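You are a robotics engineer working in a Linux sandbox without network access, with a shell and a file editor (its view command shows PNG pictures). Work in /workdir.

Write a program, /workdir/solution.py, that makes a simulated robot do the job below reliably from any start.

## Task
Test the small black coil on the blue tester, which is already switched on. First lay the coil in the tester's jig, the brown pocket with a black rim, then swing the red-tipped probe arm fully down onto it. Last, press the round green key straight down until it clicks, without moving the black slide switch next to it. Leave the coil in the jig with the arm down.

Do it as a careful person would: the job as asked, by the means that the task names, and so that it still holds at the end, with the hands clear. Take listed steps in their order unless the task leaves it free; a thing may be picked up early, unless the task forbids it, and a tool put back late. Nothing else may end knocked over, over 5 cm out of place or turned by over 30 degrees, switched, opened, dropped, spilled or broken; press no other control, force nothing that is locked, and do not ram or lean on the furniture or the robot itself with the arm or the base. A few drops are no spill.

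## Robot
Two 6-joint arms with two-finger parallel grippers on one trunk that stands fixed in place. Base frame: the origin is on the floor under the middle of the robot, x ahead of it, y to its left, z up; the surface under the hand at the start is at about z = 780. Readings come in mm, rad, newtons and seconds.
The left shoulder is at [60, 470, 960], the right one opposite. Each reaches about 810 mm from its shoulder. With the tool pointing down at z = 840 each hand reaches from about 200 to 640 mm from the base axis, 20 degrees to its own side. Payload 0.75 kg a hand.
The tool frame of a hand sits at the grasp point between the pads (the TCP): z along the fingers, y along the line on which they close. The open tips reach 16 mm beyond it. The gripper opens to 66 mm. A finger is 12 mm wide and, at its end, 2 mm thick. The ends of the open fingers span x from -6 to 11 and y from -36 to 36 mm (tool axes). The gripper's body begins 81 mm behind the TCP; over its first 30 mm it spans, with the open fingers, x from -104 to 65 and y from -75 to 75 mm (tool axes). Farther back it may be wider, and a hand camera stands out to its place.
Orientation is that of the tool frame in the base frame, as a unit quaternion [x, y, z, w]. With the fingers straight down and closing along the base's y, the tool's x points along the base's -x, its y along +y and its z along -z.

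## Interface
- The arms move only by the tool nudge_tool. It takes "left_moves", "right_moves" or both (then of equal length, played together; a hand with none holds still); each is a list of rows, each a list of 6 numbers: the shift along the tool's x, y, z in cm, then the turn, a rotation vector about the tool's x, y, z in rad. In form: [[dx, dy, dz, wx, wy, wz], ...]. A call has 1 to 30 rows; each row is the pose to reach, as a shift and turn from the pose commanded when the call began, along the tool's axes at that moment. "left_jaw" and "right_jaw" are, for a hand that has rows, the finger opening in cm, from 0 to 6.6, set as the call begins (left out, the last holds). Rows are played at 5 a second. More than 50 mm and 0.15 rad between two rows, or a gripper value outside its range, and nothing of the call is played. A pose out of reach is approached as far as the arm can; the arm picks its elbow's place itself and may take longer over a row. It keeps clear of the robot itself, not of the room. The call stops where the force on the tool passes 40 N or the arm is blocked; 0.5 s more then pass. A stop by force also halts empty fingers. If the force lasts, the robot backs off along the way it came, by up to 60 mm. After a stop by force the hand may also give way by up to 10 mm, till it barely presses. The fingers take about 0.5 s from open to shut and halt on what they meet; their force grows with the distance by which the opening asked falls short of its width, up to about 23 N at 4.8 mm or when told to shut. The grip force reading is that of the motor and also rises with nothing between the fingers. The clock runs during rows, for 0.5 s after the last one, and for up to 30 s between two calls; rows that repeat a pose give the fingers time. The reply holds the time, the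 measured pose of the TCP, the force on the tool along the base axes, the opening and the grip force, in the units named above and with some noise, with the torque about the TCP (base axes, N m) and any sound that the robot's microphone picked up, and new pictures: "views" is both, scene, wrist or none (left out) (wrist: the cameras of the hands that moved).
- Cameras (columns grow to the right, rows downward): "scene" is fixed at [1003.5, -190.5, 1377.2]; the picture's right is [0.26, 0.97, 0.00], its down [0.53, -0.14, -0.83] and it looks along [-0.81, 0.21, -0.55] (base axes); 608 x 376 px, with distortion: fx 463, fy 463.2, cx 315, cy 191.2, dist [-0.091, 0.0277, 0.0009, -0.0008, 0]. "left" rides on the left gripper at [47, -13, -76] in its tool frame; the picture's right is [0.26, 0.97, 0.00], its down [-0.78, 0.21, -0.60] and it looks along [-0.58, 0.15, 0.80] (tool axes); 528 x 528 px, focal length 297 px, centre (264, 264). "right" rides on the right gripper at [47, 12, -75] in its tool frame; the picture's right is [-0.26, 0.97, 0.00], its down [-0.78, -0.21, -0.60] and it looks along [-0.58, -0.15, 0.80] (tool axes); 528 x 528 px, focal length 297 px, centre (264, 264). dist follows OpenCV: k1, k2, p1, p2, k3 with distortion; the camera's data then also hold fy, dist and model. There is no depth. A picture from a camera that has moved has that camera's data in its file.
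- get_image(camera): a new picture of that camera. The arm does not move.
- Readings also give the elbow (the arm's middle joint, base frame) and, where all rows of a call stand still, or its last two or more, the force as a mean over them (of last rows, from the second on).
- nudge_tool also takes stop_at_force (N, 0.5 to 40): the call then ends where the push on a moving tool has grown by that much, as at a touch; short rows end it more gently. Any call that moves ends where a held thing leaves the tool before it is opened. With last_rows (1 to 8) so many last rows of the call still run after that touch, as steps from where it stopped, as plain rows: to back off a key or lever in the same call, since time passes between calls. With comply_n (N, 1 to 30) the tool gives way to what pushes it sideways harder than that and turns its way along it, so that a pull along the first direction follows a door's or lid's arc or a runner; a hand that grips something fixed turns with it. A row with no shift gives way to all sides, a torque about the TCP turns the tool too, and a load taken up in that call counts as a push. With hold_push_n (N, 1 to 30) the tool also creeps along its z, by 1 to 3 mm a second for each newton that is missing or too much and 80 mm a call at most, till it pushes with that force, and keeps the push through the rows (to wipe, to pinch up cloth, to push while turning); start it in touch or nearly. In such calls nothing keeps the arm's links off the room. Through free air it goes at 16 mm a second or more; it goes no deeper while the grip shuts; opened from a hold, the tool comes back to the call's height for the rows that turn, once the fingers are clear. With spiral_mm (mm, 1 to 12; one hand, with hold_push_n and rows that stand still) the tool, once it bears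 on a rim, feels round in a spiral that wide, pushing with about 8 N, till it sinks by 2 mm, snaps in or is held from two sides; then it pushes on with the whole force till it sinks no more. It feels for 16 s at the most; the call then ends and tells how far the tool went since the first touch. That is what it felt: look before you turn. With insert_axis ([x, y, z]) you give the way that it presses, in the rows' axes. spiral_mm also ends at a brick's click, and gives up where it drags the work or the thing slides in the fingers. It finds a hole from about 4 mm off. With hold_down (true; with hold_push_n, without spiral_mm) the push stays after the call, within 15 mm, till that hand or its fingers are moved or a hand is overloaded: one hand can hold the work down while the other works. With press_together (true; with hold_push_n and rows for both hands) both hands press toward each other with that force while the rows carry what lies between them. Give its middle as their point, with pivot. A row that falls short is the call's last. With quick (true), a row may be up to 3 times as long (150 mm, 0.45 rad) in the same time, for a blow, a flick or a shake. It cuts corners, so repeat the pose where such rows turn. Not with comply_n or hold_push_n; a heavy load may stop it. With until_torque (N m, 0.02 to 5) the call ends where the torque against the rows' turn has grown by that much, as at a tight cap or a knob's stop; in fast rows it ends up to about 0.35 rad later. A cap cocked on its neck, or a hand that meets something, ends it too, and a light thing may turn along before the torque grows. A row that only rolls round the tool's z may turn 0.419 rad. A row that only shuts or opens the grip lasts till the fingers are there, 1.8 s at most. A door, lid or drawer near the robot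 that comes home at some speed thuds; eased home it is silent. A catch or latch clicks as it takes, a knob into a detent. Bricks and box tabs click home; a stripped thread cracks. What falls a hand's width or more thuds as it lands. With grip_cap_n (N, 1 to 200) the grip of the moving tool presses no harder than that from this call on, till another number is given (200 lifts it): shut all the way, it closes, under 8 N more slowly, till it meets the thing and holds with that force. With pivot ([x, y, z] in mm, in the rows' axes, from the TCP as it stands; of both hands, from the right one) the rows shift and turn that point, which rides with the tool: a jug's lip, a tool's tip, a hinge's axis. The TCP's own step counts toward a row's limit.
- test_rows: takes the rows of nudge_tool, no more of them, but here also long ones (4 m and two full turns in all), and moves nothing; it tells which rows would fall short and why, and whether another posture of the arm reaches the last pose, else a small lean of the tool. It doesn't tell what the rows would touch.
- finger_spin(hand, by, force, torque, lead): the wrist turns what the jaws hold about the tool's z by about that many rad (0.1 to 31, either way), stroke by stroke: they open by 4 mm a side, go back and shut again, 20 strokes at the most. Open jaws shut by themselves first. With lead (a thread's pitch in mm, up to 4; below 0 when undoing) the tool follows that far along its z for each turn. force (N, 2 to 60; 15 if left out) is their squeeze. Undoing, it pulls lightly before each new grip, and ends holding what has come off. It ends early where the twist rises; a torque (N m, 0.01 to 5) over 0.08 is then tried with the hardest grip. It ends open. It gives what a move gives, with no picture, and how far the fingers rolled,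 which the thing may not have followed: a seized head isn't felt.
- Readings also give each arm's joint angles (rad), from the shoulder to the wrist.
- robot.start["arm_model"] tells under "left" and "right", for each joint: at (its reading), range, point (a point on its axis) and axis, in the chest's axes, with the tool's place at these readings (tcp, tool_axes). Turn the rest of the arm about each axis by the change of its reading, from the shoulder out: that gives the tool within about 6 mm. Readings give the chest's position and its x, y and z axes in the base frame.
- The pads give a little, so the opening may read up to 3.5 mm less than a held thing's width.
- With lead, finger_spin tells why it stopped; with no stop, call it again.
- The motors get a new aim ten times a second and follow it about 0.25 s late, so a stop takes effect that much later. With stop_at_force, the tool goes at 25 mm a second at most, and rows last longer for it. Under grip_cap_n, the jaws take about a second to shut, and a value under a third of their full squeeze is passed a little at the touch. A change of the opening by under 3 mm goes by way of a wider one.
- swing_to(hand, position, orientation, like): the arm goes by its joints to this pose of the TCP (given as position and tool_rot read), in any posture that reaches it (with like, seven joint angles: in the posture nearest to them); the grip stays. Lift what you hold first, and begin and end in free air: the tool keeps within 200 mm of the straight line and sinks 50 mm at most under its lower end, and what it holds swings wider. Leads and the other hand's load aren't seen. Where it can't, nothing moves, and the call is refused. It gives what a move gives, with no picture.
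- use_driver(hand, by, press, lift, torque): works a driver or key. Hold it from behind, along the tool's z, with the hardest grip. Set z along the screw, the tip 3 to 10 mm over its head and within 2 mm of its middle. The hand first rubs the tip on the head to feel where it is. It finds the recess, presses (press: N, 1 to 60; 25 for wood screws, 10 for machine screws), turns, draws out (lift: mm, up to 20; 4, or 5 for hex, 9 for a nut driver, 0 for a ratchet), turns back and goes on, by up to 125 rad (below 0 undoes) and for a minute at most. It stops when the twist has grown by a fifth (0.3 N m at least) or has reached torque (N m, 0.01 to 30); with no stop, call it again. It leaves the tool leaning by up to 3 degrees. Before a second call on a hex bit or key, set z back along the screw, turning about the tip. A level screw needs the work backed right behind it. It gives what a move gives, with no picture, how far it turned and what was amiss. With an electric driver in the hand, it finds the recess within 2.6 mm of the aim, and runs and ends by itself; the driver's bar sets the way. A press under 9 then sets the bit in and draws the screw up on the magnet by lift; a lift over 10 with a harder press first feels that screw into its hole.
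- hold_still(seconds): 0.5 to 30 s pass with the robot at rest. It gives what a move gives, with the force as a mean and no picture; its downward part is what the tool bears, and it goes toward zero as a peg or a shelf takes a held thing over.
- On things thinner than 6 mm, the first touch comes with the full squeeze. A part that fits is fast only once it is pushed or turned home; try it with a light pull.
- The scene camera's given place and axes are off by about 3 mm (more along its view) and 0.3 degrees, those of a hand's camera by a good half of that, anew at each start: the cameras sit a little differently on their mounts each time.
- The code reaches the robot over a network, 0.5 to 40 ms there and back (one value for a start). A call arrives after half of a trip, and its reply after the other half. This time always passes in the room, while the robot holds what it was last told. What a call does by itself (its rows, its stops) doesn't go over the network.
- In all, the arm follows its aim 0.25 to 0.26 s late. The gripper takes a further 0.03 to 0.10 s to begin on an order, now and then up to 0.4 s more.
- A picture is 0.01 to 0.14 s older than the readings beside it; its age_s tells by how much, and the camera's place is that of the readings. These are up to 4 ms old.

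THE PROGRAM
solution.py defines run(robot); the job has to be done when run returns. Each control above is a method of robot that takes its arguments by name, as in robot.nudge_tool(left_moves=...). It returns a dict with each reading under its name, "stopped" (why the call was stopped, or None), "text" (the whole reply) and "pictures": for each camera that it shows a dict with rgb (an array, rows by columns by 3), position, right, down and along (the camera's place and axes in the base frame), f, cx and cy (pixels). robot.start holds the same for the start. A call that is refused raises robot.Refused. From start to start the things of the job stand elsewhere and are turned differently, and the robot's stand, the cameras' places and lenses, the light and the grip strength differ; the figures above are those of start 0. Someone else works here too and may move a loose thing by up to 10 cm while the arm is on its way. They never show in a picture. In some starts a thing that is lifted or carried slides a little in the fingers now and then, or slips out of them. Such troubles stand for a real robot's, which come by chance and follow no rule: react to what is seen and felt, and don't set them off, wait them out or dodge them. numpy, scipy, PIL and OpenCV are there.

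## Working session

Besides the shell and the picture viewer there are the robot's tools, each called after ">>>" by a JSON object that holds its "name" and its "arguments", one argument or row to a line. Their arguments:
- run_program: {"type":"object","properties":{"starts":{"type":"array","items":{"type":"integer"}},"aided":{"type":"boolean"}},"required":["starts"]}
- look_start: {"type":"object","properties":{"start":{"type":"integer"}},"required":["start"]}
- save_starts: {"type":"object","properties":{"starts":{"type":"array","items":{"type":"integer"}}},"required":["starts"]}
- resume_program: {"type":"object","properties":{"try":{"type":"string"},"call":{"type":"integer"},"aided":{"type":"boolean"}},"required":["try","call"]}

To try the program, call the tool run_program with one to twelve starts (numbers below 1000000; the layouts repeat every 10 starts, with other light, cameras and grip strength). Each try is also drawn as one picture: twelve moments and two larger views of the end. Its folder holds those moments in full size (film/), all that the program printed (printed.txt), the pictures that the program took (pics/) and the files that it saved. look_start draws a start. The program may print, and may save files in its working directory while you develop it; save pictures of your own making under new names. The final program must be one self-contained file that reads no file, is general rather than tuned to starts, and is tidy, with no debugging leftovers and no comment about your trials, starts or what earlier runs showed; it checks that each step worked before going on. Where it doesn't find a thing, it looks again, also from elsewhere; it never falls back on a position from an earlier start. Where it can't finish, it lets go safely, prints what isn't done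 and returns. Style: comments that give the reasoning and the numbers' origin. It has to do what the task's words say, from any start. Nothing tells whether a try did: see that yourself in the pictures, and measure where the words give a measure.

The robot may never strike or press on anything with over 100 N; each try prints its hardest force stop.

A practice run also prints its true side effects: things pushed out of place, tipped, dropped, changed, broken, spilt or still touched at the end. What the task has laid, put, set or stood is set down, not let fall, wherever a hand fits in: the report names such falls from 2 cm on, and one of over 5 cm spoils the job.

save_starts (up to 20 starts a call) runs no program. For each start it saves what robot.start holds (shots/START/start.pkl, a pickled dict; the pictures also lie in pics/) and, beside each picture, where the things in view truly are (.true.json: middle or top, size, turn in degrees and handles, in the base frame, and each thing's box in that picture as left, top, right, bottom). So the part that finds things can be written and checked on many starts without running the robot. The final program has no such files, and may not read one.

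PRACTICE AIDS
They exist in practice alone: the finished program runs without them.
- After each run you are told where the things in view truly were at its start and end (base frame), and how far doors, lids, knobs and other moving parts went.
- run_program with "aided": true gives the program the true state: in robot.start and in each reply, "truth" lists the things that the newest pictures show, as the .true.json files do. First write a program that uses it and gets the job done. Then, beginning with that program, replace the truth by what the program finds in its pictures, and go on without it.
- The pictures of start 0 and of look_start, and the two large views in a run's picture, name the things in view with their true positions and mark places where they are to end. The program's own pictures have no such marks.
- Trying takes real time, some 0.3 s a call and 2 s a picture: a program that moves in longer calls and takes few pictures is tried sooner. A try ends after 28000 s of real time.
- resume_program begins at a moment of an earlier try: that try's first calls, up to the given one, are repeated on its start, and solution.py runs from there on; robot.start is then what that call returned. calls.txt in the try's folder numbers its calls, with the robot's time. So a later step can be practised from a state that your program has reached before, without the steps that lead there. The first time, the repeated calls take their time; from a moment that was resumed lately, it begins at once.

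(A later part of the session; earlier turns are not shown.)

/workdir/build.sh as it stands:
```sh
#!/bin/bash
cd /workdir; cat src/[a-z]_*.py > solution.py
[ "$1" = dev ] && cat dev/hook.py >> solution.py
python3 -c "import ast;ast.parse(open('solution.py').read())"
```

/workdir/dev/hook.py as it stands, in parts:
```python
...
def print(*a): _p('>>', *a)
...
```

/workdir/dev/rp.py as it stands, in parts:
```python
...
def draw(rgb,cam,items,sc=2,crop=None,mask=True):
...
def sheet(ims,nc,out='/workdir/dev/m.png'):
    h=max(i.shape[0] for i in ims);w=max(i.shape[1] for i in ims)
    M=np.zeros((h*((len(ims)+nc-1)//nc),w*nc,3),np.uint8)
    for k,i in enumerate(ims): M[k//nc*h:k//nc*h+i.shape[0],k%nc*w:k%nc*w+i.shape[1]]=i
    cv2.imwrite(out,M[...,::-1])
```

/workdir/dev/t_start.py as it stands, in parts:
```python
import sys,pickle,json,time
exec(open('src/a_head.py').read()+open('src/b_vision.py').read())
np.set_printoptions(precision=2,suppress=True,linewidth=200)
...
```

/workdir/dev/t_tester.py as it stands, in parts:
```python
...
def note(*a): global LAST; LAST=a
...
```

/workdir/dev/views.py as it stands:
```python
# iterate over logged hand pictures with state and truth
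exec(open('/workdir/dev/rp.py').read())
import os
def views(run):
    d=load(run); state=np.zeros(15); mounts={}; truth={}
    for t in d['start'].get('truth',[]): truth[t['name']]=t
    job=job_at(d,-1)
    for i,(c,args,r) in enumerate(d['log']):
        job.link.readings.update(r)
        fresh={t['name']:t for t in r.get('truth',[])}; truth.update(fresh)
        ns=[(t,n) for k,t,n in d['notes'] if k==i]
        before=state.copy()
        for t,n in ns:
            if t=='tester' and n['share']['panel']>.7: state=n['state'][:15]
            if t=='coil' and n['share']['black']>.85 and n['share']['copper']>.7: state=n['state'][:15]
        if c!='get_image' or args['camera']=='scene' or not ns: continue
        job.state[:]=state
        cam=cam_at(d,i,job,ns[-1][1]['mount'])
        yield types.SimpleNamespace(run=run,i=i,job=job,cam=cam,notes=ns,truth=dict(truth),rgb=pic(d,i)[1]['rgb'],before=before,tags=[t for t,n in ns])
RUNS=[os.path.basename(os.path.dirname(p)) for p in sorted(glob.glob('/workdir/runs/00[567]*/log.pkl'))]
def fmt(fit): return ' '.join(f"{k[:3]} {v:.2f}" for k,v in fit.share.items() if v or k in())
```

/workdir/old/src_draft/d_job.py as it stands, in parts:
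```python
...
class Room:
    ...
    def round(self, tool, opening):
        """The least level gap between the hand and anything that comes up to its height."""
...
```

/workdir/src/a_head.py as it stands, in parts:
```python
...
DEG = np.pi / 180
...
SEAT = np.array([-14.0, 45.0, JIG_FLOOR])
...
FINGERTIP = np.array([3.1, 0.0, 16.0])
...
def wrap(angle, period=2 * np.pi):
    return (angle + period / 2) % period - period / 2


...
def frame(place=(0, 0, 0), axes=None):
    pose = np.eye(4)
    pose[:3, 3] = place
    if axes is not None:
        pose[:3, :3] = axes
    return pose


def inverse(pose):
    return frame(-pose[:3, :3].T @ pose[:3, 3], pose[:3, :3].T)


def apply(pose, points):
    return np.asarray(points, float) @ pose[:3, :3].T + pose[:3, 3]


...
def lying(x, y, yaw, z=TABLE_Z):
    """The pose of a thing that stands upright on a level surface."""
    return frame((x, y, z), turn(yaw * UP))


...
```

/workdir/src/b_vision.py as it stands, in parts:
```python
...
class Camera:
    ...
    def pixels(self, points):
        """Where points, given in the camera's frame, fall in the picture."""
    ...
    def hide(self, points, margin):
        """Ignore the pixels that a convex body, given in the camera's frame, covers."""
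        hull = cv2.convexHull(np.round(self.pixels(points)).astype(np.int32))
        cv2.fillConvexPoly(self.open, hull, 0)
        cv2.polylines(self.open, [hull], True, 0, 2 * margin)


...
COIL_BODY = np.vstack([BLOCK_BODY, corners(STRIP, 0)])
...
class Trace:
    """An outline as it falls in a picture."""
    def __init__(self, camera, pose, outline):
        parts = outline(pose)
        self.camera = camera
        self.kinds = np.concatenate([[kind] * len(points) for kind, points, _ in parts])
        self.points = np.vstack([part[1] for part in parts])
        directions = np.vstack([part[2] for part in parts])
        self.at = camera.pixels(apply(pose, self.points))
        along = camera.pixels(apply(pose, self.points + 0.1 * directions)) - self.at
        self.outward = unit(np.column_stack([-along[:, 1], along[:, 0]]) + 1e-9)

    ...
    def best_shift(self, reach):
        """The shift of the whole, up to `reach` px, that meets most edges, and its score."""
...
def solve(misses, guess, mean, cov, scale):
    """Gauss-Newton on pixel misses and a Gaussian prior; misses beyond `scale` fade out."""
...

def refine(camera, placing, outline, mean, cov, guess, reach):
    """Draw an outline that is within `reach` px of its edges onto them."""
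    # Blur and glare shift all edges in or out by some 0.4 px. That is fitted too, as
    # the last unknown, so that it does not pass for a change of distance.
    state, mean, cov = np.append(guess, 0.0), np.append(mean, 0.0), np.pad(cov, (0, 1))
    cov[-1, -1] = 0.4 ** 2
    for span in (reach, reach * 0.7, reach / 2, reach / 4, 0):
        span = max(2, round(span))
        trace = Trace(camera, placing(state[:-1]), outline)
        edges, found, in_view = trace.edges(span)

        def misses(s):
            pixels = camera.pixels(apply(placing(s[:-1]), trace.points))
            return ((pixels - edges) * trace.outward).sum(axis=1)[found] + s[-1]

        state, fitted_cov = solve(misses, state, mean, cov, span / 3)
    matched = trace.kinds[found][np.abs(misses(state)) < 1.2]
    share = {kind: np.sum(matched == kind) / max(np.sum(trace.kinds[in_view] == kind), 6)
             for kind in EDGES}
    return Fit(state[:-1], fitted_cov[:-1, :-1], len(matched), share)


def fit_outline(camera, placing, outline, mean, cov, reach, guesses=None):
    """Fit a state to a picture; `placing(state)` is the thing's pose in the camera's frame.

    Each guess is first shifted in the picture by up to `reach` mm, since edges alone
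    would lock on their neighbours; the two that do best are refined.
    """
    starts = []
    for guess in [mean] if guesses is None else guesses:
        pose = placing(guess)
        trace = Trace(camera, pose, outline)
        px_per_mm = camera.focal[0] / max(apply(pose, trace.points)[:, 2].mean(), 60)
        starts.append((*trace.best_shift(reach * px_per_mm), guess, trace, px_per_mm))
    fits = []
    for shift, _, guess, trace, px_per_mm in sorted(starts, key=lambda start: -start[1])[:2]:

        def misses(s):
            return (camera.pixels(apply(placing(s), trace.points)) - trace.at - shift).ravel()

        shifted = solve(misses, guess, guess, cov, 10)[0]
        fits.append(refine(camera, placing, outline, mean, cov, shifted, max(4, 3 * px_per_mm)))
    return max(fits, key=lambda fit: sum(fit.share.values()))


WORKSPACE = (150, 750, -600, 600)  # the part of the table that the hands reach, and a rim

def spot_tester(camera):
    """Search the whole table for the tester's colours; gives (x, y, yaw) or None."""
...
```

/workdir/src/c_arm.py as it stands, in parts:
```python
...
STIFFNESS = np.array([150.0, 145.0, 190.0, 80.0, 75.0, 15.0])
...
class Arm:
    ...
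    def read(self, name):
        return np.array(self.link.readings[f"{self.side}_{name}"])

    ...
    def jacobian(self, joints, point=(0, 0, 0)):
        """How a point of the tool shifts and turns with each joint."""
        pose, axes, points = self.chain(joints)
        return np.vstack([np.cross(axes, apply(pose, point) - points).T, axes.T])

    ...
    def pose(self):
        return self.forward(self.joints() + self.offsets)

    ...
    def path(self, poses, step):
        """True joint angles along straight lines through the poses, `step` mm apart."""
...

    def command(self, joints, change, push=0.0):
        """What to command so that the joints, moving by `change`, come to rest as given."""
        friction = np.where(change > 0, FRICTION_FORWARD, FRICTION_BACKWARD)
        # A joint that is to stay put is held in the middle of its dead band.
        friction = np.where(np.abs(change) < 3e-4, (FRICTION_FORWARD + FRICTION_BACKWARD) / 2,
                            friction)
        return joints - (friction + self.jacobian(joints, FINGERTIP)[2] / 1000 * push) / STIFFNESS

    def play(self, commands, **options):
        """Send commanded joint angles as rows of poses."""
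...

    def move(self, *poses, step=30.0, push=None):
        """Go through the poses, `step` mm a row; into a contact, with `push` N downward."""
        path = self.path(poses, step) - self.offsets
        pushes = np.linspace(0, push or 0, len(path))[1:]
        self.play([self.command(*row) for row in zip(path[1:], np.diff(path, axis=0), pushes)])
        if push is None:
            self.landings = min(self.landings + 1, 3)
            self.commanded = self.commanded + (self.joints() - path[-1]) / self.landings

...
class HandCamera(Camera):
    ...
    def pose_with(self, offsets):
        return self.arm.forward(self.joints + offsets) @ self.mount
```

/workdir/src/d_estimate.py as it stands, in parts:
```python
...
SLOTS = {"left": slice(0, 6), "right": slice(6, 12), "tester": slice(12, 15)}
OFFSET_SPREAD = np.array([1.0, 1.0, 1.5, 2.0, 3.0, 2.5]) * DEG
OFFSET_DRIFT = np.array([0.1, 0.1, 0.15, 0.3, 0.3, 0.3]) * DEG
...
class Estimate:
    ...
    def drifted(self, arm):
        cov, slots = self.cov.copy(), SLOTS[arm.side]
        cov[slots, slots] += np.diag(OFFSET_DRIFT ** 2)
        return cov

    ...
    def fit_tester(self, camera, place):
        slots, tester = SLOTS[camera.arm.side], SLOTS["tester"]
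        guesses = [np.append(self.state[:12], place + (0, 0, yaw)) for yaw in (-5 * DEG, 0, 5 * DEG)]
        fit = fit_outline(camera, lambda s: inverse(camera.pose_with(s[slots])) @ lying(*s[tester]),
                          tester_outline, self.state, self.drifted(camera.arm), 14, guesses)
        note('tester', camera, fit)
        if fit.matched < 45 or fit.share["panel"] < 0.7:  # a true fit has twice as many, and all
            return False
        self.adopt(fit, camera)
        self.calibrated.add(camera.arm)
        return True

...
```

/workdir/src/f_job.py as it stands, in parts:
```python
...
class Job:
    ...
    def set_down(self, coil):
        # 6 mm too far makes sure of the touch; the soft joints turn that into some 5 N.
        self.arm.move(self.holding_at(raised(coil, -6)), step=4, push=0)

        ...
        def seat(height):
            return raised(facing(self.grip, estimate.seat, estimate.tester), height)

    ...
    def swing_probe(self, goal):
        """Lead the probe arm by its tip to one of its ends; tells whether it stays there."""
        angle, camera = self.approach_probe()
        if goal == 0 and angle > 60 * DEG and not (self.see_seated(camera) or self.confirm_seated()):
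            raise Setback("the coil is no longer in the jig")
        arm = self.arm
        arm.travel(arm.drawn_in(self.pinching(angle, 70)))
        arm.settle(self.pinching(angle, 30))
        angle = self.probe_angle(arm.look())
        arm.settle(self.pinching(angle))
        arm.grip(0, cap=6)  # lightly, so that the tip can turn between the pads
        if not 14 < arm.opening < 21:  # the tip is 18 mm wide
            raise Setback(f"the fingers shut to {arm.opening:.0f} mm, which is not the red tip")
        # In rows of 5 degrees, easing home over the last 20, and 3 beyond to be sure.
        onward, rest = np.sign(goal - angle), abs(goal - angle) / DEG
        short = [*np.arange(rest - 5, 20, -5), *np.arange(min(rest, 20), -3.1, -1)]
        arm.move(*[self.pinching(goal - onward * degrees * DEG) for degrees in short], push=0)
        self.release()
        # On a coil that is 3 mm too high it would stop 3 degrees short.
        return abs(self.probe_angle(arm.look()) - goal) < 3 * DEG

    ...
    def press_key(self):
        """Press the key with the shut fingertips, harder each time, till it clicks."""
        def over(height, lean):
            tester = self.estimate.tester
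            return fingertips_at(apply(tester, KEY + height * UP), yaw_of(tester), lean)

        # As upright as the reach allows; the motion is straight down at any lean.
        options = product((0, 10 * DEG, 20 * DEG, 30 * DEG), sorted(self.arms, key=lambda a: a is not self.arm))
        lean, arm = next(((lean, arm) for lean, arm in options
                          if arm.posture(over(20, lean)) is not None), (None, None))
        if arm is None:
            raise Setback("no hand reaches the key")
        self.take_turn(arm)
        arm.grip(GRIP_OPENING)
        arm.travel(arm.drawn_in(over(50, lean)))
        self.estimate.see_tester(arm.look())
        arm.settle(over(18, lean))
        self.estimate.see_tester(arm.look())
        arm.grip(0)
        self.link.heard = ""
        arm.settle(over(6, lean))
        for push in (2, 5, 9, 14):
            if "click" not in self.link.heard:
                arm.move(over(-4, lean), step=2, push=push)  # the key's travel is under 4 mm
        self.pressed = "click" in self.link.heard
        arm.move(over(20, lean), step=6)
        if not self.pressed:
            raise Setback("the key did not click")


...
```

View /workdir/dev/m.png

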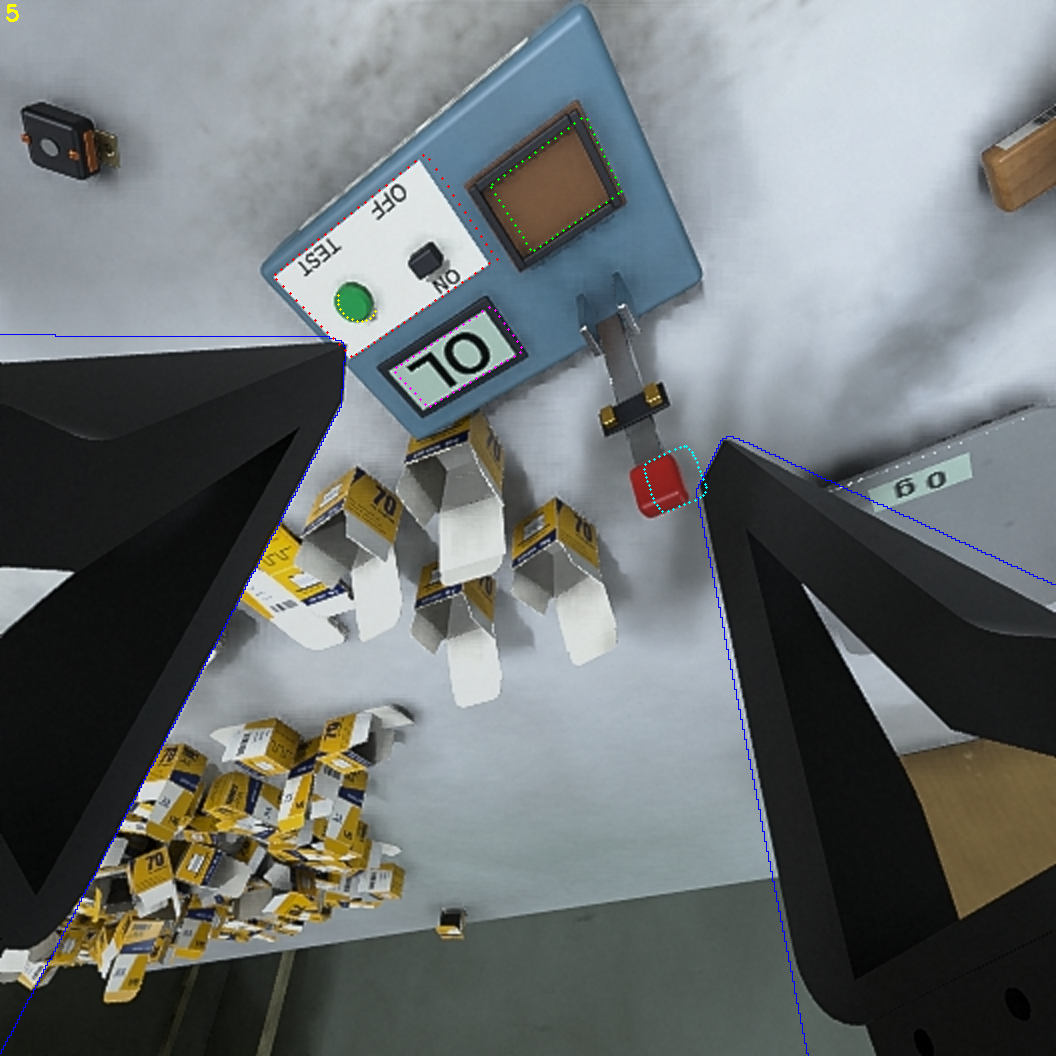

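```bash
cd /workdir && python3 - <<'E'
def sub(path, a, b):
    s=open(path).read(); assert s.count(a)==1,(path,a,s.count(a)); open(path,'w').write(s.replace(a,b))
sub('src/b_vision.py','def fit_outline(camera, placing, outline, mean, cov, reach, guesses=None):','def fit_outline(camera, placing, outline, mean, cov, reach, guesses=None, slack=3.0):')
sub('src/b_vision.py','''    would lock on their neighbours; the two that do best are refined.
''','''    would lock on their neighbours. The two that do best are refined, by edges up to
    `slack` mm away.
''')
sub('src/b_vision.py','''        fits.append(refine(camera, placing, outline, mean, cov, shifted, max(4, 3 * px_per_mm)))
''','''        span = max(4, slack * px_per_mm)
        fits.append(refine(camera, placing, outline, mean, cov, shifted, span))
''')
E
./build.sh dev; cat > dev/t_first.py <<'E'
# first (uncalibrated) looks at the tester, with random offsets
exec(open('/workdir/dev/views.py').read())
from multiprocessing import Pool
runs=[os.path.basename(os.path.dirname(p)) for p in sorted(glob.glob('/workdir/runs/0*/log.pkl')) if not any(x in p for x in('/002','/003','/004','/008'))]
def work(run):
    out=[]; seen=set(); rng=np.random.default_rng(0)
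    for v in views(run):
        arm=v.cam.arm
        if 'tester' not in v.tags or arm.side in seen: continue
        seen.add(arm.side); base=v.job.state.copy(); slots=SLOTS[arm.side]
        for k in range(5):
            mean=base.copy(); mean[slots]+=rng.normal(size=6)*OFFSET_SPREAD*(k>0); mean[12:]+=rng.normal(size=3)*[4,4,.5*DEG]*(k>0)
            if k==0: mean[slots]=0
            cov=np.diag([*OFFSET_SPREAD,*OFFSET_SPREAD,6,6,DEG])**2
            row=[]
            for slack in (3,6,10,14):
                v.cam.pose=v.cam.pose_with(mean[slots])
                best=None
                for place in (mean[12:],None):
                    if place is None:
                        if best.share['panel']>.9 and best.share['display']>.9: break
                        place=spot_tester(v.cam)
                        if place is None: break
                        place[2]=mean[14]+wrap(place[2]-mean[14])
                    g=[np.append(mean[:12],place+(0,0,y)) for y in(-5*DEG,0,5*DEG)]
                    fit=fit_outline(v.cam,lambda s: inverse(v.cam.pose_with(s[slots]))@lying(*s[12:]),tester_outline,mean,cov,14,g,slack)
                    if best is None: first=fit
                    if best is None or fit.matched>best.matched: best=fit
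                row.append((min(first.share['panel'],first.share['display']),min(best.share['panel'],best.share['display'])))
            out.append(row)
    return out
with Pool(2) as p: R=np.array(sum(p.map(work,runs),[]))
print(len(R))
for j,s in enumerate((3,6,10,14)):
    print(s,'first ok',(R[:,j,0]>.9).mean().round(2),'either ok',(R[:,j,1]>.9).mean().round(2),'between',np.sort(R[:,j,:][(R[:,j,:]>.55)&(R[:,j,:]<.97)]).round(2))
E
time python3 dev/t_first.py
```

```text
160
3 first ok 0.42 either ok 0.98 between [0.55 0.56 0.57 0.57 0.57 0.57 0.58 0.58 0.59 0.59 0.59 0.59 0.59 0.59 0.59 0.59 0.59 0.59 0.59 0.61 0.61 0.61 0.61 0.61 0.61 0.61 0.61 0.61 0.63 0.63 0.63 0.63 0.63
 0.63 0.65 0.65 0.65 0.65 0.65 0.72 0.72 0.86 0.96 0.96]
6 first ok 0.6 either ok 1.0 between [0.57 0.57 0.57 0.57 0.57 0.57 0.59 0.59 0.59 0.59 0.61 0.61 0.61 0.61 0.61 0.61 0.61 0.61 0.61 0.62 0.63 0.63 0.63 0.63 0.63 0.65 0.65 0.65 0.65 0.65 0.65 0.65 0.65
 0.67 0.9  0.9 ]
10 first ok 0.79 either ok 1.0 between [0.56 0.57 0.57 0.57 0.57 0.57 0.59 0.61 0.61 0.61 0.63 0.65]
14 first ok 0.84 either ok 1.0 between [0.57 0.57 0.57 0.59 0.67]
real	2m18.090s
user	4m25.344s
sys	0m1.861s
```

```bash
cd /workdir && python3 - <<'E'
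def sub(path, a, b):
    s=open(path).read(); assert s.count(a)==1,(path,a,s.count(a)); open(path,'w').write(s.replace(a,b))
sub('src/b_vision.py','guesses=None, slack=3.0):','guesses=None, slack=4):')
sub('src/b_vision.py','''The two that do best are refined, by edges up to
    `slack` mm away.
''','''The two that do best are refined, by edges up to
    3 mm or `slack` px away.
''')
sub('src/b_vision.py','span = max(4, slack * px_per_mm)','span = max(slack, 3 * px_per_mm)')
sub('src/d_estimate.py','''        guesses = [np.append(self.state[:12], place + (0, 0, yaw)) for yaw in (-5 * DEG, 0, 5 * DEG)]
        fit = fit_outline(camera, lambda s: inverse(camera.pose_with(s[slots])) @ lying(*s[tester]),
                          tester_outline, self.state, self.drifted(camera.arm), 14, guesses)
        note('tester', camera, fit)
        if fit.matched < 45 or fit.share["panel"] < 0.7:  # a true fit has twice as many, and all
            return False
''','''        guesses = [np.append(self.state[:12], place + (0, 0, yaw * DEG)) for yaw in (-5, 0, 5)]
        fit = fit_outline(
            camera, lambda s: inverse(camera.pose_with(s[slots])) @ lying(*s[tester]),
            tester_outline, self.state, self.drifted(camera.arm), 14, guesses, slack=11)
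        note('tester', camera, fit)
        # A true fit meets all of the two bright rectangles, a false one two thirds at most.
        if fit.matched < 45 or min(fit.share["panel"], fit.share["display"]) < 0.8:
            return False
''')
E
./build.sh dev; cat > dev/t_tester2.py <<'E'
exec(open('/workdir/dev/views.py').read())
from multiprocessing import Pool
runs=[os.path.basename(os.path.dirname(p)) for p in sorted(glob.glob('/workdir/runs/0*/log.pkl')) if not any(x in p for x in('/002','/003','/004','/008'))]
def work(run):
    out=[]; rng=np.random.default_rng(0)
    for v in views(run):
        if 'tester' not in v.tags: continue
        arm=v.cam.arm; slots=SLOTS[arm.side]; mean=v.job.state.copy(); mean[slots]+=rng.normal(size=6)*OFFSET_DRIFT*2
        for t,n in v.notes:
            if t=='held': v.cam.hide(apply(inverse(v.cam.mount)@n['obj'],COIL_BODY),4)
        cov=np.diag([*OFFSET_DRIFT*2,*OFFSET_DRIFT*2,2,2,.3*DEG])**2; row=[]
        for slack in (4,11):
            g=[np.append(mean[:12],mean[12:]+(0,0,y)) for y in(-5*DEG,0,5*DEG)]
            fit=fit_outline(v.cam,lambda s: inverse(v.cam.pose_with(s[slots]))@lying(*s[12:]),tester_outline,mean,cov,14,g,slack)
            row+= [fit.share['panel'],fit.share['display'],fit.matched]
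        out.append((run,v.i+1,np.round(row,2)))
    return out
with Pool(2) as p: R=sum(p.map(work,runs),[])
print(len(R))
for r in R:
    if min(r[2][[0,1,3,4]])<.92 or r[2][5]<58: print(r)
E
time python3 dev/t_tester2.py
cat > solution.py <<'E'
import numpy as np
def run(robot):
    def go(dz, n=1, **k):
        r = robot.nudge_tool(right_moves=[[0, 0, dz * (i + 1) / n / 10, 0, 0, 0] for i in range(n)], **k)
        print(dz, n, r['right_position'], r['right_ft_force'], r.get('heard', ''), r['stopped'] or '')
    for i in range(9):
        go(2 if i > 0 else 4)
    go(-18, 4)
    for rep in range(3):
        go(16, 5); go(-16, 4)
    for rep in range(3):
        go(16, 16); go(-16, 4)
    r = robot.nudge_tool(right_moves=[[0] * 6] * 6, right_jaw=0.4)
    for rep in range(3):
        go(16, 5); go(-16, 4)
E
```

```text
172
('009_start0', 99, array([ 0.76,  0.92, 55.  ,  0.65,  0.92, 46.  ]))
('010_start11', 5, array([  0.89,   1.  , 162.  ,   0.89,   1.  , 163.  ]))
('010_start11', 30, array([ 0.8,  1. , 80. ,  0.8,  1. , 80. ]))
('010_start12', 30, array([  0.77,   0.8 , 142.  ,   0.82,   1.  , 158.  ]))
real	0m35.469s
user	1m2.041s
sys	0m1.512s
```

>>> {"name": "resume_program", "arguments": {
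  "try": "010_start11",
  "call": 66,
  "aided": true
}}

```text
start 11: the program ran to its end; ended at 135 s after 29 calls; force stops 0; side effects: tester key is still touched; picture: runs/011_start11/film.png
truly, at the start (base frame, mm): pulser coil middle [277.0, -114.0, 790.0], turned 38.0 degrees; tester jig top [407.0, 65.0, 822.0], turned -90.0 degrees; probe arm middle [476.0, 65.0, 910.0], turned to 105.0 degrees (shut 0.0, open 105.0); test key middle [397.0, -38.0, 824.0], slid to -0.0 (shut 0.0, open 4.0); tester switch middle [400.0, 5.0, 825.0], slid to 16.0 (shut 0.0, open 16.0); label-side dust flap middle [505.0, -88.0, 834.0], turned to -11.5 degrees (shut 90.0, open 0.0); coil tester middle [421.0, 20.0, 818.0], turned -90.0 degrees; lid tuck middle [541.0, -70.0, 873.0], turned to 15.3 degrees (shut 90.0, open 0.0); far-side dust flap middle [514.0, -137.0, 834.0], turned to -6.1 degrees (shut 90.0, open 0.0); label-side dust flap middle [516.0, -184.0, 834.0], turned to -11.9 degrees (shut 90.0, open 0.0); rubber stamp middle [520.0, 270.0, 819.0], turned -82.0 degrees; lid tuck middle [555.0, -156.0, 871.0], turned to 15.3 degrees (shut 90.0, open 0.0); far-side dust flap middle [515.0, -41.0, 834.0], turned to -14.8 degrees (shut 90.0, open 0.0); carton lid middle [536.0, -69.0, 847.0], turned to -14.3 degrees (shut 90.0, open 0.0); carton lid middle [545.0, -157.0, 845.0], turned to -24.4 degrees (shut 90.0, open 0.0); open carton middle [515.0, -160.0, 802.0], turned -84.0 degrees
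truly, at the end (base frame, mm): pulser coil middle [411.0, 68.0, 832.0], turned 89.0 degrees; tester jig top [409.0, 68.0, 822.0], turned -91.0 degrees; probe arm middle [401.0, 68.0, 850.0], turned to -0.0 degrees (shut 0.0, open 105.0); test key middle [397.0, -35.0, 820.0], slid to 3.8 (shut 0.0, open 4.0); tester switch middle [401.0, 8.0, 825.0], slid to 16.0 (shut 0.0, open 16.0); coil tester middle [422.0, 23.0, 818.0], turned -91.0 degrees; label-side dust flap middle [505.0, -88.0, 834.0], turned to -11.5 degrees (shut 90.0, open 0.0); far-side dust flap middle [515.0, -41.0, 834.0], turned to -14.8 degrees (shut 90.0, open 0.0); open carton middle [510.0, -65.0, 802.0], turned -99.0 degrees; carton lid middle [536.0, -69.0, 847.0], turned to -14.3 degrees (shut 90.0, open 0.0); far-side dust flap middle [514.0, -137.0, 834.0], turned to -6.1 degrees (shut 90.0, open 0.0); open carton middle [515.0, -160.0, 802.0], turned -84.0 degrees; label-side dust flap middle [516.0, -184.0, 834.0], turned to -11.9 degrees (shut 90.0, open 0.0); carton lid middle [545.0, -157.0, 845.0], turned to -24.4 degrees (shut 90.0, open 0.0); far-side dust flap middle [611.0, -31.0, 834.0], turned to -16.0 degrees (shut 90.0, open 0.0); open carton middle [615.0, -55.0, 802.0], turned -78.0 degrees
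truly, parts that move: probe arm turns from 0 (shut) to 105 (open) degrees: 105 at the start, -0.2 to 105 on the way, -0 at the end; test key slides from 0 (shut) to 4 (open) mm: -0 at the start, -0 to 4 on the way, 3.8 at the end; tester switch slides from 0 (shut) to 16 (open) mm: 16 at the start, 16 to 16 on the way, 16 at the end; label-side dust flap turns from 90 (shut) to 0 (open) degrees: -11.5 at the start, -11.5 to -11.5 on the way, -11.5 at the end; lid tuck turns from 90 (shut) to 0 (open) degrees: 15.3 at the start, 15.3 to 15.3 on the way, 15.3 at the end; far-side dust flap turns from 90 (shut) to 0 (open) degrees: -6.1 at the start, -6.1 to -6.1 on the way, -6.1 at the end; label-side dust flap turns from 90 (shut) to 0 (open) degrees: -11.9 at the start, -11.9 to -11.9 on the way, -11.9 at the end; lid tuck turns from 90 (shut) to 0 (open) degrees: 15.3 at the start, 15.3 to 15.3 on the way, 15.3 at the end
4 1 [390.2, -38.1, 843.7] [2.1, 3.9, 6.8]  
2 1 [390.4, -38.2, 842.5] [1.2, 3.7, 7.8] click 
2 1 [390.3, -37.9, 841.6] [2.3, 3.8, 10.2]  
2 1 [390.4, -37.9, 841.5] [3.6, 5.4, 13.4]  
2 1 [390.4, -37.9, 841.4] [3.4, 5.2, 14.4]  
2 1 [390.5, -37.8, 841.4] [4.7, 6.8, 18.6]  
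2 1 [390.5, -37.8, 841.3] [4.2, 5.5, 21.1]  
2 1 [390.6, -37.7, 841.3] [2.4, 4.2, 21.9]  
2 1 [390.6, -37.8, 841.3] [3.4, 4.9, 23.6]  
-18 4 [389.2, -39.4, 841.7] [-9.5, -9.7, 0.5]  
16 5 [389.6, -39.1, 841.2] [2.2, 2.4, 22.9]  
-16 4 [389.3, -39.4, 841.5] [-10.4, -12.6, 2.1]  
16 5 [389.6, -39.0, 841.3] [-5.5, -7.0, 19.4]  
-16 4 [389.4, -39.2, 841.5] [-10.1, -11.5, 2.4]  
16 5 [389.7, -39.0, 841.2] [2.2, 1.9, 22.9]  
-16 4 [389.4, -39.2, 841.7] [-10.6, -13.8, 1.0]  
16 16 [389.9, -39.0, 841.1] [1.1, 2.3, 22.3]  
-16 4 [389.6, -39.3, 841.5] [-10.5, -13.5, 0.2]  
16 16 [389.9, -38.9, 841.1] [1.6, 2.1, 23.3]  
-16 4 [389.6, -39.2, 841.6] [-11.1, -13.1, 0.7]  
16 16 [390.0, -38.9, 841.1] [2.3, 0.7, 23.9]  
-16 4 [389.7, -39.1, 841.5] [-11.1, -14.0, 2.0]  
16 5 [392.4, -38.7, 841.2] [0.4, -0.6, 20.3]  
-16 4 [391.6, -40.5, 841.8] [-4.4, -6.6, 3.5]  
16 5 [391.8, -39.7, 841.2] [3.6, 3.2, 22.4]  
-16 4 [391.3, -40.5, 841.9] [-9.4, -11.4, 2.1]  
16 5 [391.8, -39.7, 841.2] [1.1, 0.5, 23.0]  
-16 4 [391.3, -40.2, 841.8] [-11.7, -15.9, 1.9]
```

```bash
cd /workdir && ./build.sh dev && cat > dev/t_one.py <<'E'
exec(open('/workdir/dev/views.py').read())
rng=np.random.default_rng(0); ims=[]
for run,call in (('009_start0',99),('009_start0',130),('010_start12',30)):
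  for v in views(run):
    if v.i+1!=call: continue
    print([ (t,n['share']) for t,n in v.notes if t=='tester'])
    arm=v.cam.arm; slots=SLOTS[arm.side]; base=v.job.state.copy()
    for t,n in v.notes:
        if t=='held': v.cam.hide(apply(inverse(v.cam.mount)@n['obj'],COIL_BODY),4)
    worst=None
    for k in range(8):
        mean=base.copy(); mean[slots]+=rng.normal(size=6)*OFFSET_DRIFT*2
        cov=np.diag([*OFFSET_DRIFT*2,*OFFSET_DRIFT*2,2,2,.3*DEG])**2
        g=[np.append(mean[:12],mean[12:]+(0,0,y)) for y in(-5*DEG,0,5*DEG)]
        fit=fit_outline(v.cam,lambda s: inverse(v.cam.pose_with(s[slots]))@lying(*s[12:]),tester_outline,mean,cov,14,g,11)
        print(fmt(fit),fit.matched)
        if worst is None or fit.matched<worst.matched: worst=fit
    v.cam.pose=v.cam.pose_with(worst.state[slots]); ims.append(draw(v.rgb,v.cam,[(lying(*worst.state[12:]),tester_outline)],1.2))
sheet(ims,3)
E
python3 dev/t_one.py
```

```text
[('tester', {'panel': np.float64(1.0), 'display': np.float64(1.0), 'jig': np.float64(0.72), 'key': np.float64(0.16666666666666666), 'red': np.float64(0.0), 'black': np.float64(0.0), 'brass': np.float64(0.0), 'copper': np.float64(0.0), 'core': np.float64(0.0)})]
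pan 1.00 dis 1.00 jig 0.69 key 0.33 63
pan 1.00 dis 1.00 jig 0.73 key 0.17 63
pan 1.00 dis 1.00 jig 0.69 key 0.33 63
pan 0.74 dis 0.92 jig 0.65 key 0.10 57
pan 1.00 dis 1.00 jig 0.69 key 0.17 62
pan 1.00 dis 1.00 jig 0.73 key 0.33 64
pan 1.00 dis 1.00 jig 0.73 key 0.17 63
pan 0.76 dis 0.92 jig 0.70 key 0.10 57
[('tester', {'panel': np.float64(1.0), 'display': np.float64(1.0), 'jig': np.float64(0.7083333333333334), 'key': np.float64(0.5), 'red': np.float64(0.0), 'black': np.float64(0.0), 'brass': np.float64(0.0), 'copper': np.float64(0.0), 'core': np.float64(0.0)})]
pan 0.77 dis 0.93 jig 0.72 key 0.11 61
pan 1.00 dis 1.00 jig 0.77 key 0.50 68
pan 1.00 dis 1.00 jig 0.76 key 0.50 67
pan 0.77 dis 0.93 jig 0.72 key 0.11 61
pan 1.00 dis 1.00 jig 0.65 key 0.50 65
pan 0.81 dis 0.93 jig 0.19 key 0.11 49
pan 1.00 dis 1.00 jig 0.77 key 0.67 69
pan 1.00 dis 1.00 jig 0.73 key 0.50 67
[('tester', {'panel': np.float64(0.7605633802816901), 'display': np.float64(0.8043478260869565), 'jig': np.float64(0.7692307692307693), 'key': np.float64(0.8461538461538461), 'red': np.float64(0.0), 'black': np.float64(0.0), 'brass': np.float64(0.0), 'copper': np.float64(0.0), 'core': np.float64(0.0)})]
pan 0.82 dis 0.98 jig 1.00 key 0.23 158
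pan 0.82 dis 0.98 jig 1.00 key 0.23 158
pan 0.82 dis 1.00 jig 1.00 key 0.46 162
pan 0.82 dis 1.00 jig 1.00 key 0.23 159
pan 0.82 dis 0.96 jig 1.00 key 0.23 157
pan 0.82 dis 1.00 jig 1.00 key 0.38 161
pan 0.82 dis 0.98 jig 1.00 key 0.31 159
pan 0.82 dis 1.00 jig 1.00 key 0.54 163
```

View /workdir/dev/m.png

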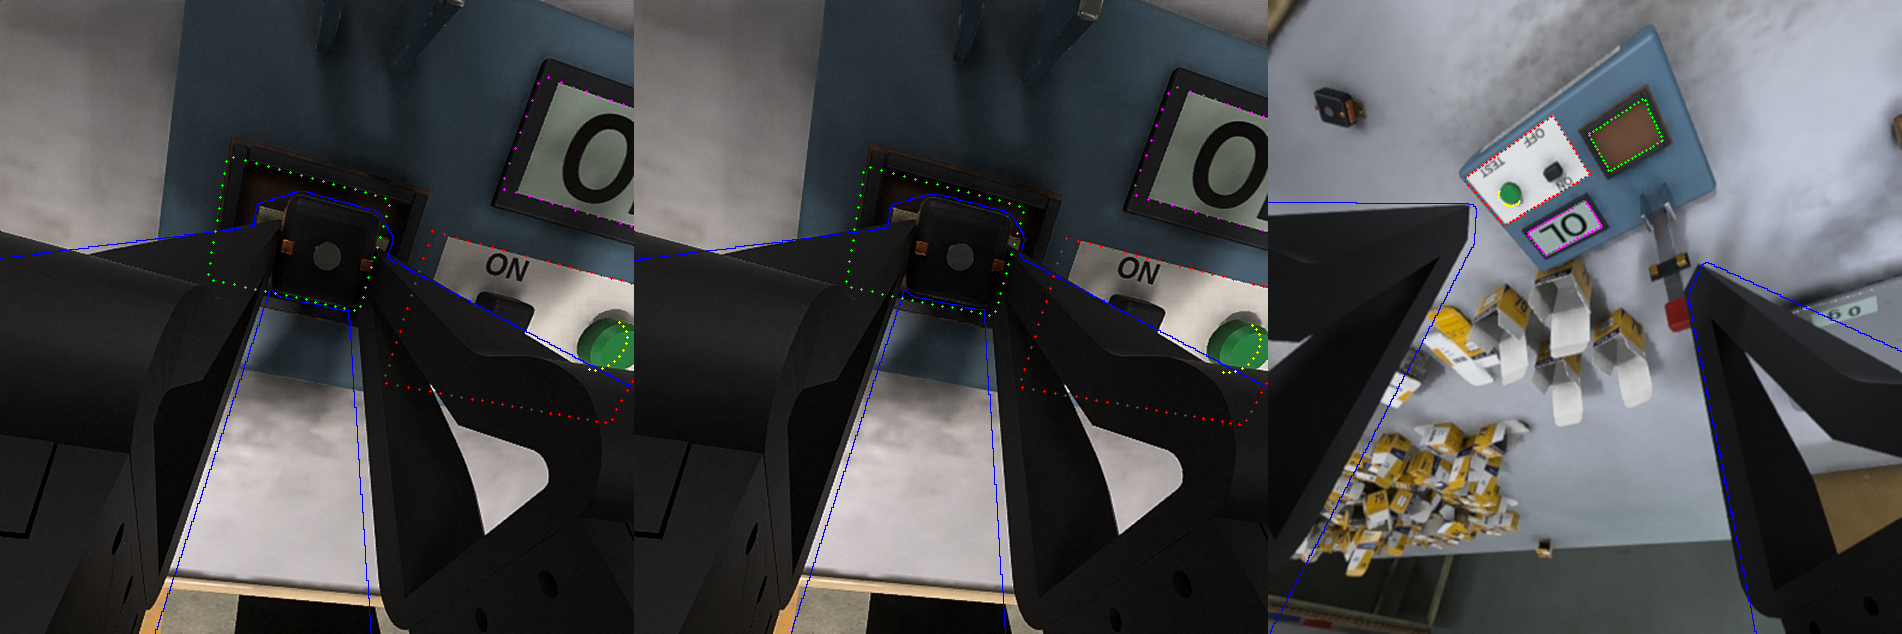

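```bash
cd /workdir && python3 - <<'E'
def sub(path, a, b):
    s=open(path).read(); assert s.count(a)==1,(path,a,s.count(a)); open(path,'w').write(s.replace(a,b))
s=open('src/b_vision.py').read()
a=s.index('def fit_outline'); b=s.index('WORKSPACE =')
s=s[:a]+'''def fit_outline(camera, placing, outline, mean, cov, reach, guesses=None, slack=4):
    """Fit a state to a picture; `placing(state)` is the thing's pose in the camera's frame.

    Each guess is first shifted in the picture by up to `reach` mm, since edges alone
    would lock on their neighbours. The two that do best, and the mean as it is, are
    then refined by edges up to 3 mm or `slack` px away.
    """
    def scale(state):  # px a mm
        return camera.focal[0] / max(placing(state)[2, 3], 60)

    def shifted(guess, trace, shift):
        def misses(s):
            return (camera.pixels(apply(placing(s), trace.points)) - trace.at - shift).ravel()

        return solve(misses, guess, guess, cov, 10)[0]

    ranking = []
    for guess in [mean] if guesses is None else guesses:
        trace = Trace(camera, placing(guess), outline)
        shift, score = trace.best_shift(reach * scale(guess))
        ranking.append((score, (guess, trace, shift)))
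    ranking.sort(key=lambda entry: -entry[0])
    starts = [mean] + [shifted(*start) for _, start in ranking[:2]]
    return max((refine(camera, placing, outline, mean, cov, start, max(slack, 3 * scale(start)))
                for start in starts), key=lambda fit: sum(fit.share.values()))


'''+s[b:]
open('src/b_vision.py','w').write(s)
sub('src/d_estimate.py','''        # A true fit meets all of the two bright rectangles, a false one two thirds at most.
        if fit.matched < 45 or min(fit.share["panel"], fit.share["display"]) < 0.8:
''','''        # A true fit meets all sides of the two bright rectangles; a false one misses a side.
        if fit.matched < 45 or min(fit.share["panel"], fit.share["display"]) < 0.85:
''')
E
grep -n "placing(state)\[2, 3\]" src/b_vision.py
```

```text
262:        return camera.focal[0] / max(placing(state)[2, 3], 60)
```

```bash
cd /workdir && python3 - <<'E'
def sub(path, a, b):
    s=open(path).read(); assert s.count(a)==1,(path,a,s.count(a)); open(path,'w').write(s.replace(a,b))
p='src/b_vision.py'
sub(p,'''    def scale(state):  # px a mm
        return camera.focal[0] / max(placing(state)[2, 3], 60)

''','')
sub(p,'trace.best_shift(reach * scale(guess))','trace.best_shift(reach * trace.px_per_mm)')
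sub(p,'''    return max((refine(camera, placing, outline, mean, cov, start, max(slack, 3 * scale(start)))
                for start in starts), key=lambda fit: sum(fit.share.values()))
''','''    return max((refine(camera, placing, outline, mean, cov, start, slack) for start in starts),
               key=lambda fit: sum(fit.share.values()))
''')
sub(p,'''    would lock on their neighbours. The two that do best, and the mean as it is, are
    then refined by edges up to 3 mm or `slack` px away.
''','''    would lock on their neighbours. The two that do best, and the mean itself, are refined.
''')
sub(p,'''def refine(camera, placing, outline, mean, cov, guess, reach):
    """Draw an outline that is within `reach` px of its edges onto them."""
''','''def refine(camera, placing, outline, mean, cov, guess, slack):
    """Draw an outline that is within 3 mm or `slack` px of its edges onto them."""
    reach = max(slack, 3 * Trace(camera, placing(guess), outline).px_per_mm)
''')
sub(p,'''        self.at = camera.pixels(apply(pose, self.points))
''','''        self.px_per_mm = camera.focal[0] / max(apply(pose, self.points)[:, 2].mean(), 60)
        self.at = camera.pixels(apply(pose, self.points))
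''')
# key in small steps; contact flag instead of a push
p='src/c_arm.py'
sub(p,'def command(self, joints, change, push=0.0):','def command(self, joints, change):')
sub(p,"return joints - (friction + self.jacobian(joints, FINGERTIP)[2] / 1000 * push) / STIFFNESS","return joints - friction / STIFFNESS")
sub(p,'''    def move(self, *poses, step=30.0, push=None):
        """Go through the poses, `step` mm a row; into a contact, with `push` N downward."""
        path = self.path(poses, step) - self.offsets
        pushes = np.linspace(0, push or 0, len(path))[1:]
        self.play([self.command(*row) for row in zip(path[1:], np.diff(path, axis=0), pushes)])
        if push is None:
''','''    def move(self, *poses, step=30.0, in_contact=False):
        """Go through the poses, `step` mm a row."""
        path = self.path(poses, step) - self.offsets
        self.play([self.command(*row) for row in zip(path[1:], np.diff(path, axis=0))])
        if not in_contact:
''')
p='src/f_job.py'
sub(p,'step=4, push=0)','step=4, in_contact=True)')
sub(p,'for degrees in short], push=0)','for degrees in short], in_contact=True)')
sub(p,'''        for push in (2, 5, 9, 14):
            if "click" not in self.link.heard:
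                arm.move(over(-4, lean), step=2, push=push)  # the key's travel is under 4 mm
''','''        # The key travels 4 mm; the soft joints turn what lies beyond into 1.2 N a mm.
        for depth in range(-1, 16, 2):
            if "click" not in self.link.heard:
                arm.move(over(-depth, lean), step=1, in_contact=True)
''')
sub(p,'"""Press the key with the shut fingertips, harder each time, till it clicks."""','"""Press the key with the shut fingertips, deeper step by step, till it clicks."""')
E
./build.sh dev; cat > dev/t_tester2.py <<'E'
exec(open('/workdir/dev/views.py').read())
from multiprocessing import Pool
runs=[os.path.basename(os.path.dirname(p)) for p in sorted(glob.glob('/workdir/runs/0*/log.pkl')) if not any(x in p for x in('/002','/003','/004','/008'))]
def work(run):
    out=[]; rng=np.random.default_rng(0)
    for v in views(run):
        if 'tester' not in v.tags: continue
        arm=v.cam.arm; slots=SLOTS[arm.side]; base=v.job.state.copy()
        if np.linalg.norm(v.cam.pose[:3,3]-v.job.estimate.seat[:3,3])>200: continue
        for t,n in v.notes:
            if t=='held': v.cam.hide(apply(inverse(v.cam.mount)@n['obj'],COIL_BODY),4)
        ref=apply(inverse(v.cam.pose)@v.job.estimate.tester,SEAT)
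        for k in range(5):
            mean=base.copy(); mean[slots]+=rng.normal(size=6)*OFFSET_DRIFT*2.5
            cov=np.diag([*OFFSET_DRIFT*2,*OFFSET_DRIFT*2,2,2,.3*DEG])**2
            g=[np.append(mean[:12],mean[12:]+(0,0,y)) for y in(-5*DEG,0,5*DEG)]
            P=lambda s: inverse(v.cam.pose_with(s[slots]))@lying(*s[12:])
            fit=fit_outline(v.cam,P,tester_outline,mean,cov,14,g,11)
            out.append((run,v.i+1,np.round([fit.share['panel'],fit.share['display'],fit.share['jig'],fit.matched,np.linalg.norm(apply(P(fit.state),SEAT)-ref),np.linalg.norm(apply(P(mean),SEAT)-ref)],2)))
    return out
with Pool(2) as p: R=sum(p.map(work,runs),[])
print(len(R),'prior err',np.percentile([r[2][5] for r in R],[50,90,100]),'post',np.percentile([r[2][4] for r in R],[50,90,100]))
for r in R:
    if min(r[2][:2])<.92 or r[2][3]<55 or r[2][4]>2.5: print(r)
E
time python3 dev/t_tester2.py
```

```text
455 prior err [ 4.89  9.12 19.24] post [ 0.68  2.85 20.32]
('006_start0', 53, array([ 1.  ,  1.  ,  0.85, 87.  ,  2.73,  3.66]))
('006_start0', 53, array([ 1.  ,  1.  ,  0.85, 87.  ,  2.66,  2.52]))
('006_start0', 56, array([ 1.  ,  1.  ,  0.64, 93.  ,  2.58,  3.17]))
('006_start0', 61, array([  1.  ,   1.  ,   0.84, 124.  ,   2.73,   7.48]))
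('006_start0', 61, array([  1.  ,   1.  ,   0.84, 124.  ,   2.71,   7.13]))
('006_start0', 83, array([  1.02,   1.  ,   0.48, 139.  ,   2.59,   1.53]))
('006_start0', 83, array([  1.02,   1.  ,   0.61, 139.  ,   2.82,   8.09]))
('006_start0', 83, array([  1.02,   1.  ,   0.61, 139.  ,   2.82,   9.94]))
('006_start0', 83, array([  1.02,   1.  ,   0.61, 139.  ,   2.79,   6.84]))
('006_start0', 87, array([ 0.98,  1.  ,  0.76, 86.  ,  2.74,  7.49]))
('006_start0', 87, array([ 0.  ,  0.61,  0.65, 38.  , 10.12,  7.58]))
('006_start0', 87, array([ 0.98,  0.97,  0.76, 85.  ,  2.83, 17.21]))
('007_start1', 32, array([ 0.96,  1.  ,  0.77, 79.  ,  2.57,  1.53]))
('007_start1', 32, array([ 0.96,  1.  ,  0.77, 78.  ,  2.74,  3.28]))
('007_start1', 37, array([  1.  ,   1.  ,   0.85, 127.  ,   2.76,   7.52]))
('007_start1', 37, array([  1.  ,   1.  ,   0.85, 126.  ,   2.69,   6.96]))
('007_start1', 37, array([  1.  ,   1.  ,   0.85, 126.  ,   2.51,   9.38]))
('007_start1', 66, array([  0.98,   1.  ,   0.53, 143.  ,   3.92,   2.83]))
('007_start1', 66, array([  0.98,   1.  ,   0.5 , 143.  ,   3.81,   5.27]))
('007_start1', 66, array([  0.98,   1.  ,   0.52, 144.  ,   3.81,  10.74]))
('007_start1', 66, array([  0.98,   1.  ,   0.5 , 142.  ,   3.87,   8.42]))
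('007_start1', 66, array([  0.98,   1.  ,   0.51, 142.  ,   4.06,   4.28]))
('007_start1', 70, array([ 1.  ,  1.  ,  0.55, 95.  ,  3.88,  4.22]))
('007_start1', 70, array([ 1.  ,  1.  ,  0.55, 95.  ,  3.74, 12.13]))
('007_start1', 70, array([ 1.  ,  1.  ,  0.53, 94.  ,  3.9 ,  3.03]))
('007_start1', 70, array([ 0.98,  1.  ,  0.57, 94.  ,  4.1 ,  7.42]))
('007_start1', 70, array([ 0.77,  0.02,  0.29, 51.  , 20.32, 17.37]))
('007_start4', 133, array([ 1.  ,  1.  ,  0.71, 81.  ,  2.68,  8.57]))
('007_start4', 133, array([ 0.69,  0.31,  0.58, 53.  ,  8.96,  7.49]))
('007_start4', 133, array([ 0.44,  0.46,  0.62, 47.  ,  7.85, 16.55]))
('007_start5', 91, array([ 0.96,  1.  ,  0.92, 77.  ,  2.55,  3.52]))
('007_start5', 94, array([ 0.8 ,  0.93,  0.46, 53.  ,  5.38,  6.31]))
('007_start5', 117, array([  1.  ,   1.  ,   0.6 , 122.  ,   2.7 ,   3.74]))
('007_start5', 117, array([  1.  ,   1.  ,   0.63, 124.  ,   3.07,   5.35]))
('007_start5', 117, array([  1.  ,   1.  ,   0.58, 121.  ,   2.62,   8.56]))
('007_start5', 117, array([  1.  ,   1.  ,   0.63, 124.  ,   3.18,  12.32]))
('007_start5', 119, array([  1.  ,   1.  ,   0.76, 132.  ,   2.68,   8.83]))
('007_start5', 119, array([  1.  ,   1.  ,   0.75, 131.  ,   2.71,   9.99]))
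('007_start5', 119, array([  1.  ,   1.  ,   0.73, 131.  ,   2.63,   6.81]))
('007_start5', 122, array([ 1.  ,  1.  ,  0.73, 78.  ,  2.6 ,  7.92]))
('007_start5', 122, array([ 1.  ,  0.92,  0.8 , 78.  ,  3.08, 16.84]))
('007_start7', 75, array([ 1.  ,  1.  ,  1.  , 91.  ,  6.56,  1.31]))
('007_start7', 75, array([ 1.  ,  1.  ,  1.  , 91.  ,  6.51,  3.89]))
('007_start7', 75, array([ 1.  ,  1.  ,  1.  , 91.  ,  6.51,  9.12]))
('007_start7', 75, array([ 1.  ,  1.  ,  1.  , 90.  ,  6.57,  5.88]))
('007_start7', 75, array([ 1.  ,  1.  ,  1.  , 91.  ,  6.5 ,  4.34]))
('007_start8', 61, array([  1.  ,   1.  ,   0.95, 105.  ,   7.43,   1.21]))
('007_start8', 61, array([  1.  ,   1.  ,   0.95, 105.  ,   7.46,   3.91]))
('007_start8', 61, array([  1.  ,   1.  ,   1.  , 105.  ,   7.45,   8.82]))
('007_start8', 61, array([  1.  ,   1.  ,   0.95, 105.  ,   7.42,   5.49]))
('007_start8', 61, array([  1.  ,   1.  ,   0.95, 105.  ,   7.47,   4.31]))
('007_start9', 94, array([ 0.97,  1.  ,  0.5 , 80.  ,  2.73,  3.34]))
('007_start9', 94, array([ 0.97,  1.  ,  0.54, 81.  ,  2.86,  1.55]))
('007_start9', 94, array([ 0.97,  1.  ,  0.62, 83.  ,  2.71,  4.59]))
('007_start9', 94, array([ 0.97,  1.  ,  0.62, 83.  ,  3.02,  3.3 ]))
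('007_start9', 96, array([ 0.82,  0.57,  0.38, 48.  ,  3.5 ,  6.45]))
('007_start9', 99, array([  1.  ,   1.  ,   0.79, 123.  ,   2.86,   2.37]))
('007_start9', 99, array([  1.  ,   1.  ,   0.77, 123.  ,   3.27,   7.45]))
('007_start9', 99, array([  1.  ,   1.  ,   0.79, 122.  ,   2.77,   7.77]))
('007_start9', 99, array([  1.  ,   1.  ,   0.77, 122.  ,   3.15,   7.07]))
('007_start9', 99, array([  1.  ,   1.  ,   0.79, 122.  ,   2.92,   9.57]))
('007_start9', 127, array([  1.  ,   1.  ,   0.41, 129.  ,   3.98,   2.87]))
('007_start9', 127, array([  1.  ,   1.  ,   0.41, 128.  ,   3.82,   5.23]))
('007_start9', 127, array([  1.  ,   1.  ,   0.41, 128.  ,   3.81,  10.83]))
('007_start9', 127, array([  1.  ,   1.  ,   0.41, 128.  ,   3.9 ,   8.49]))
('007_start9', 127, array([  1.  ,   1.  ,   0.39, 128.  ,   4.13,   4.36]))
('007_start9', 130, array([ 1.  ,  1.  ,  0.56, 86.  ,  3.27,  4.24]))
('007_start9', 130, array([ 1.  ,  1.  ,  0.48, 84.  ,  3.13, 12.11]))
('007_start9', 130, array([ 1.  ,  1.  ,  0.5 , 84.  ,  3.32,  3.04]))
('007_start9', 130, array([ 0.21,  0.19,  0.21, 26.  ,  5.77,  7.43]))
('007_start9', 130, array([ 0.75,  0.  ,  0.46, 50.  ,  9.21, 17.41]))
('009_start0', 97, array([ 0.5 ,  0.69,  0.68, 50.  ,  5.76,  5.81]))
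('009_start0', 119, array([ 0.29,  0.32,  0.37, 33.  ,  5.52, 16.32]))
('010_start11', 30, array([ 0.8 ,  1.  ,  1.  , 80.  ,  0.05,  3.59]))
('010_start11', 30, array([ 0.84,  1.  ,  1.  , 81.  ,  0.01,  4.13]))
('010_start11', 71, array([  0.85,   0.66,   0.31, 103.  ,   1.61,  19.24]))
real	0m56.092s
user	1m40.456s
sys	0m2.018s
```

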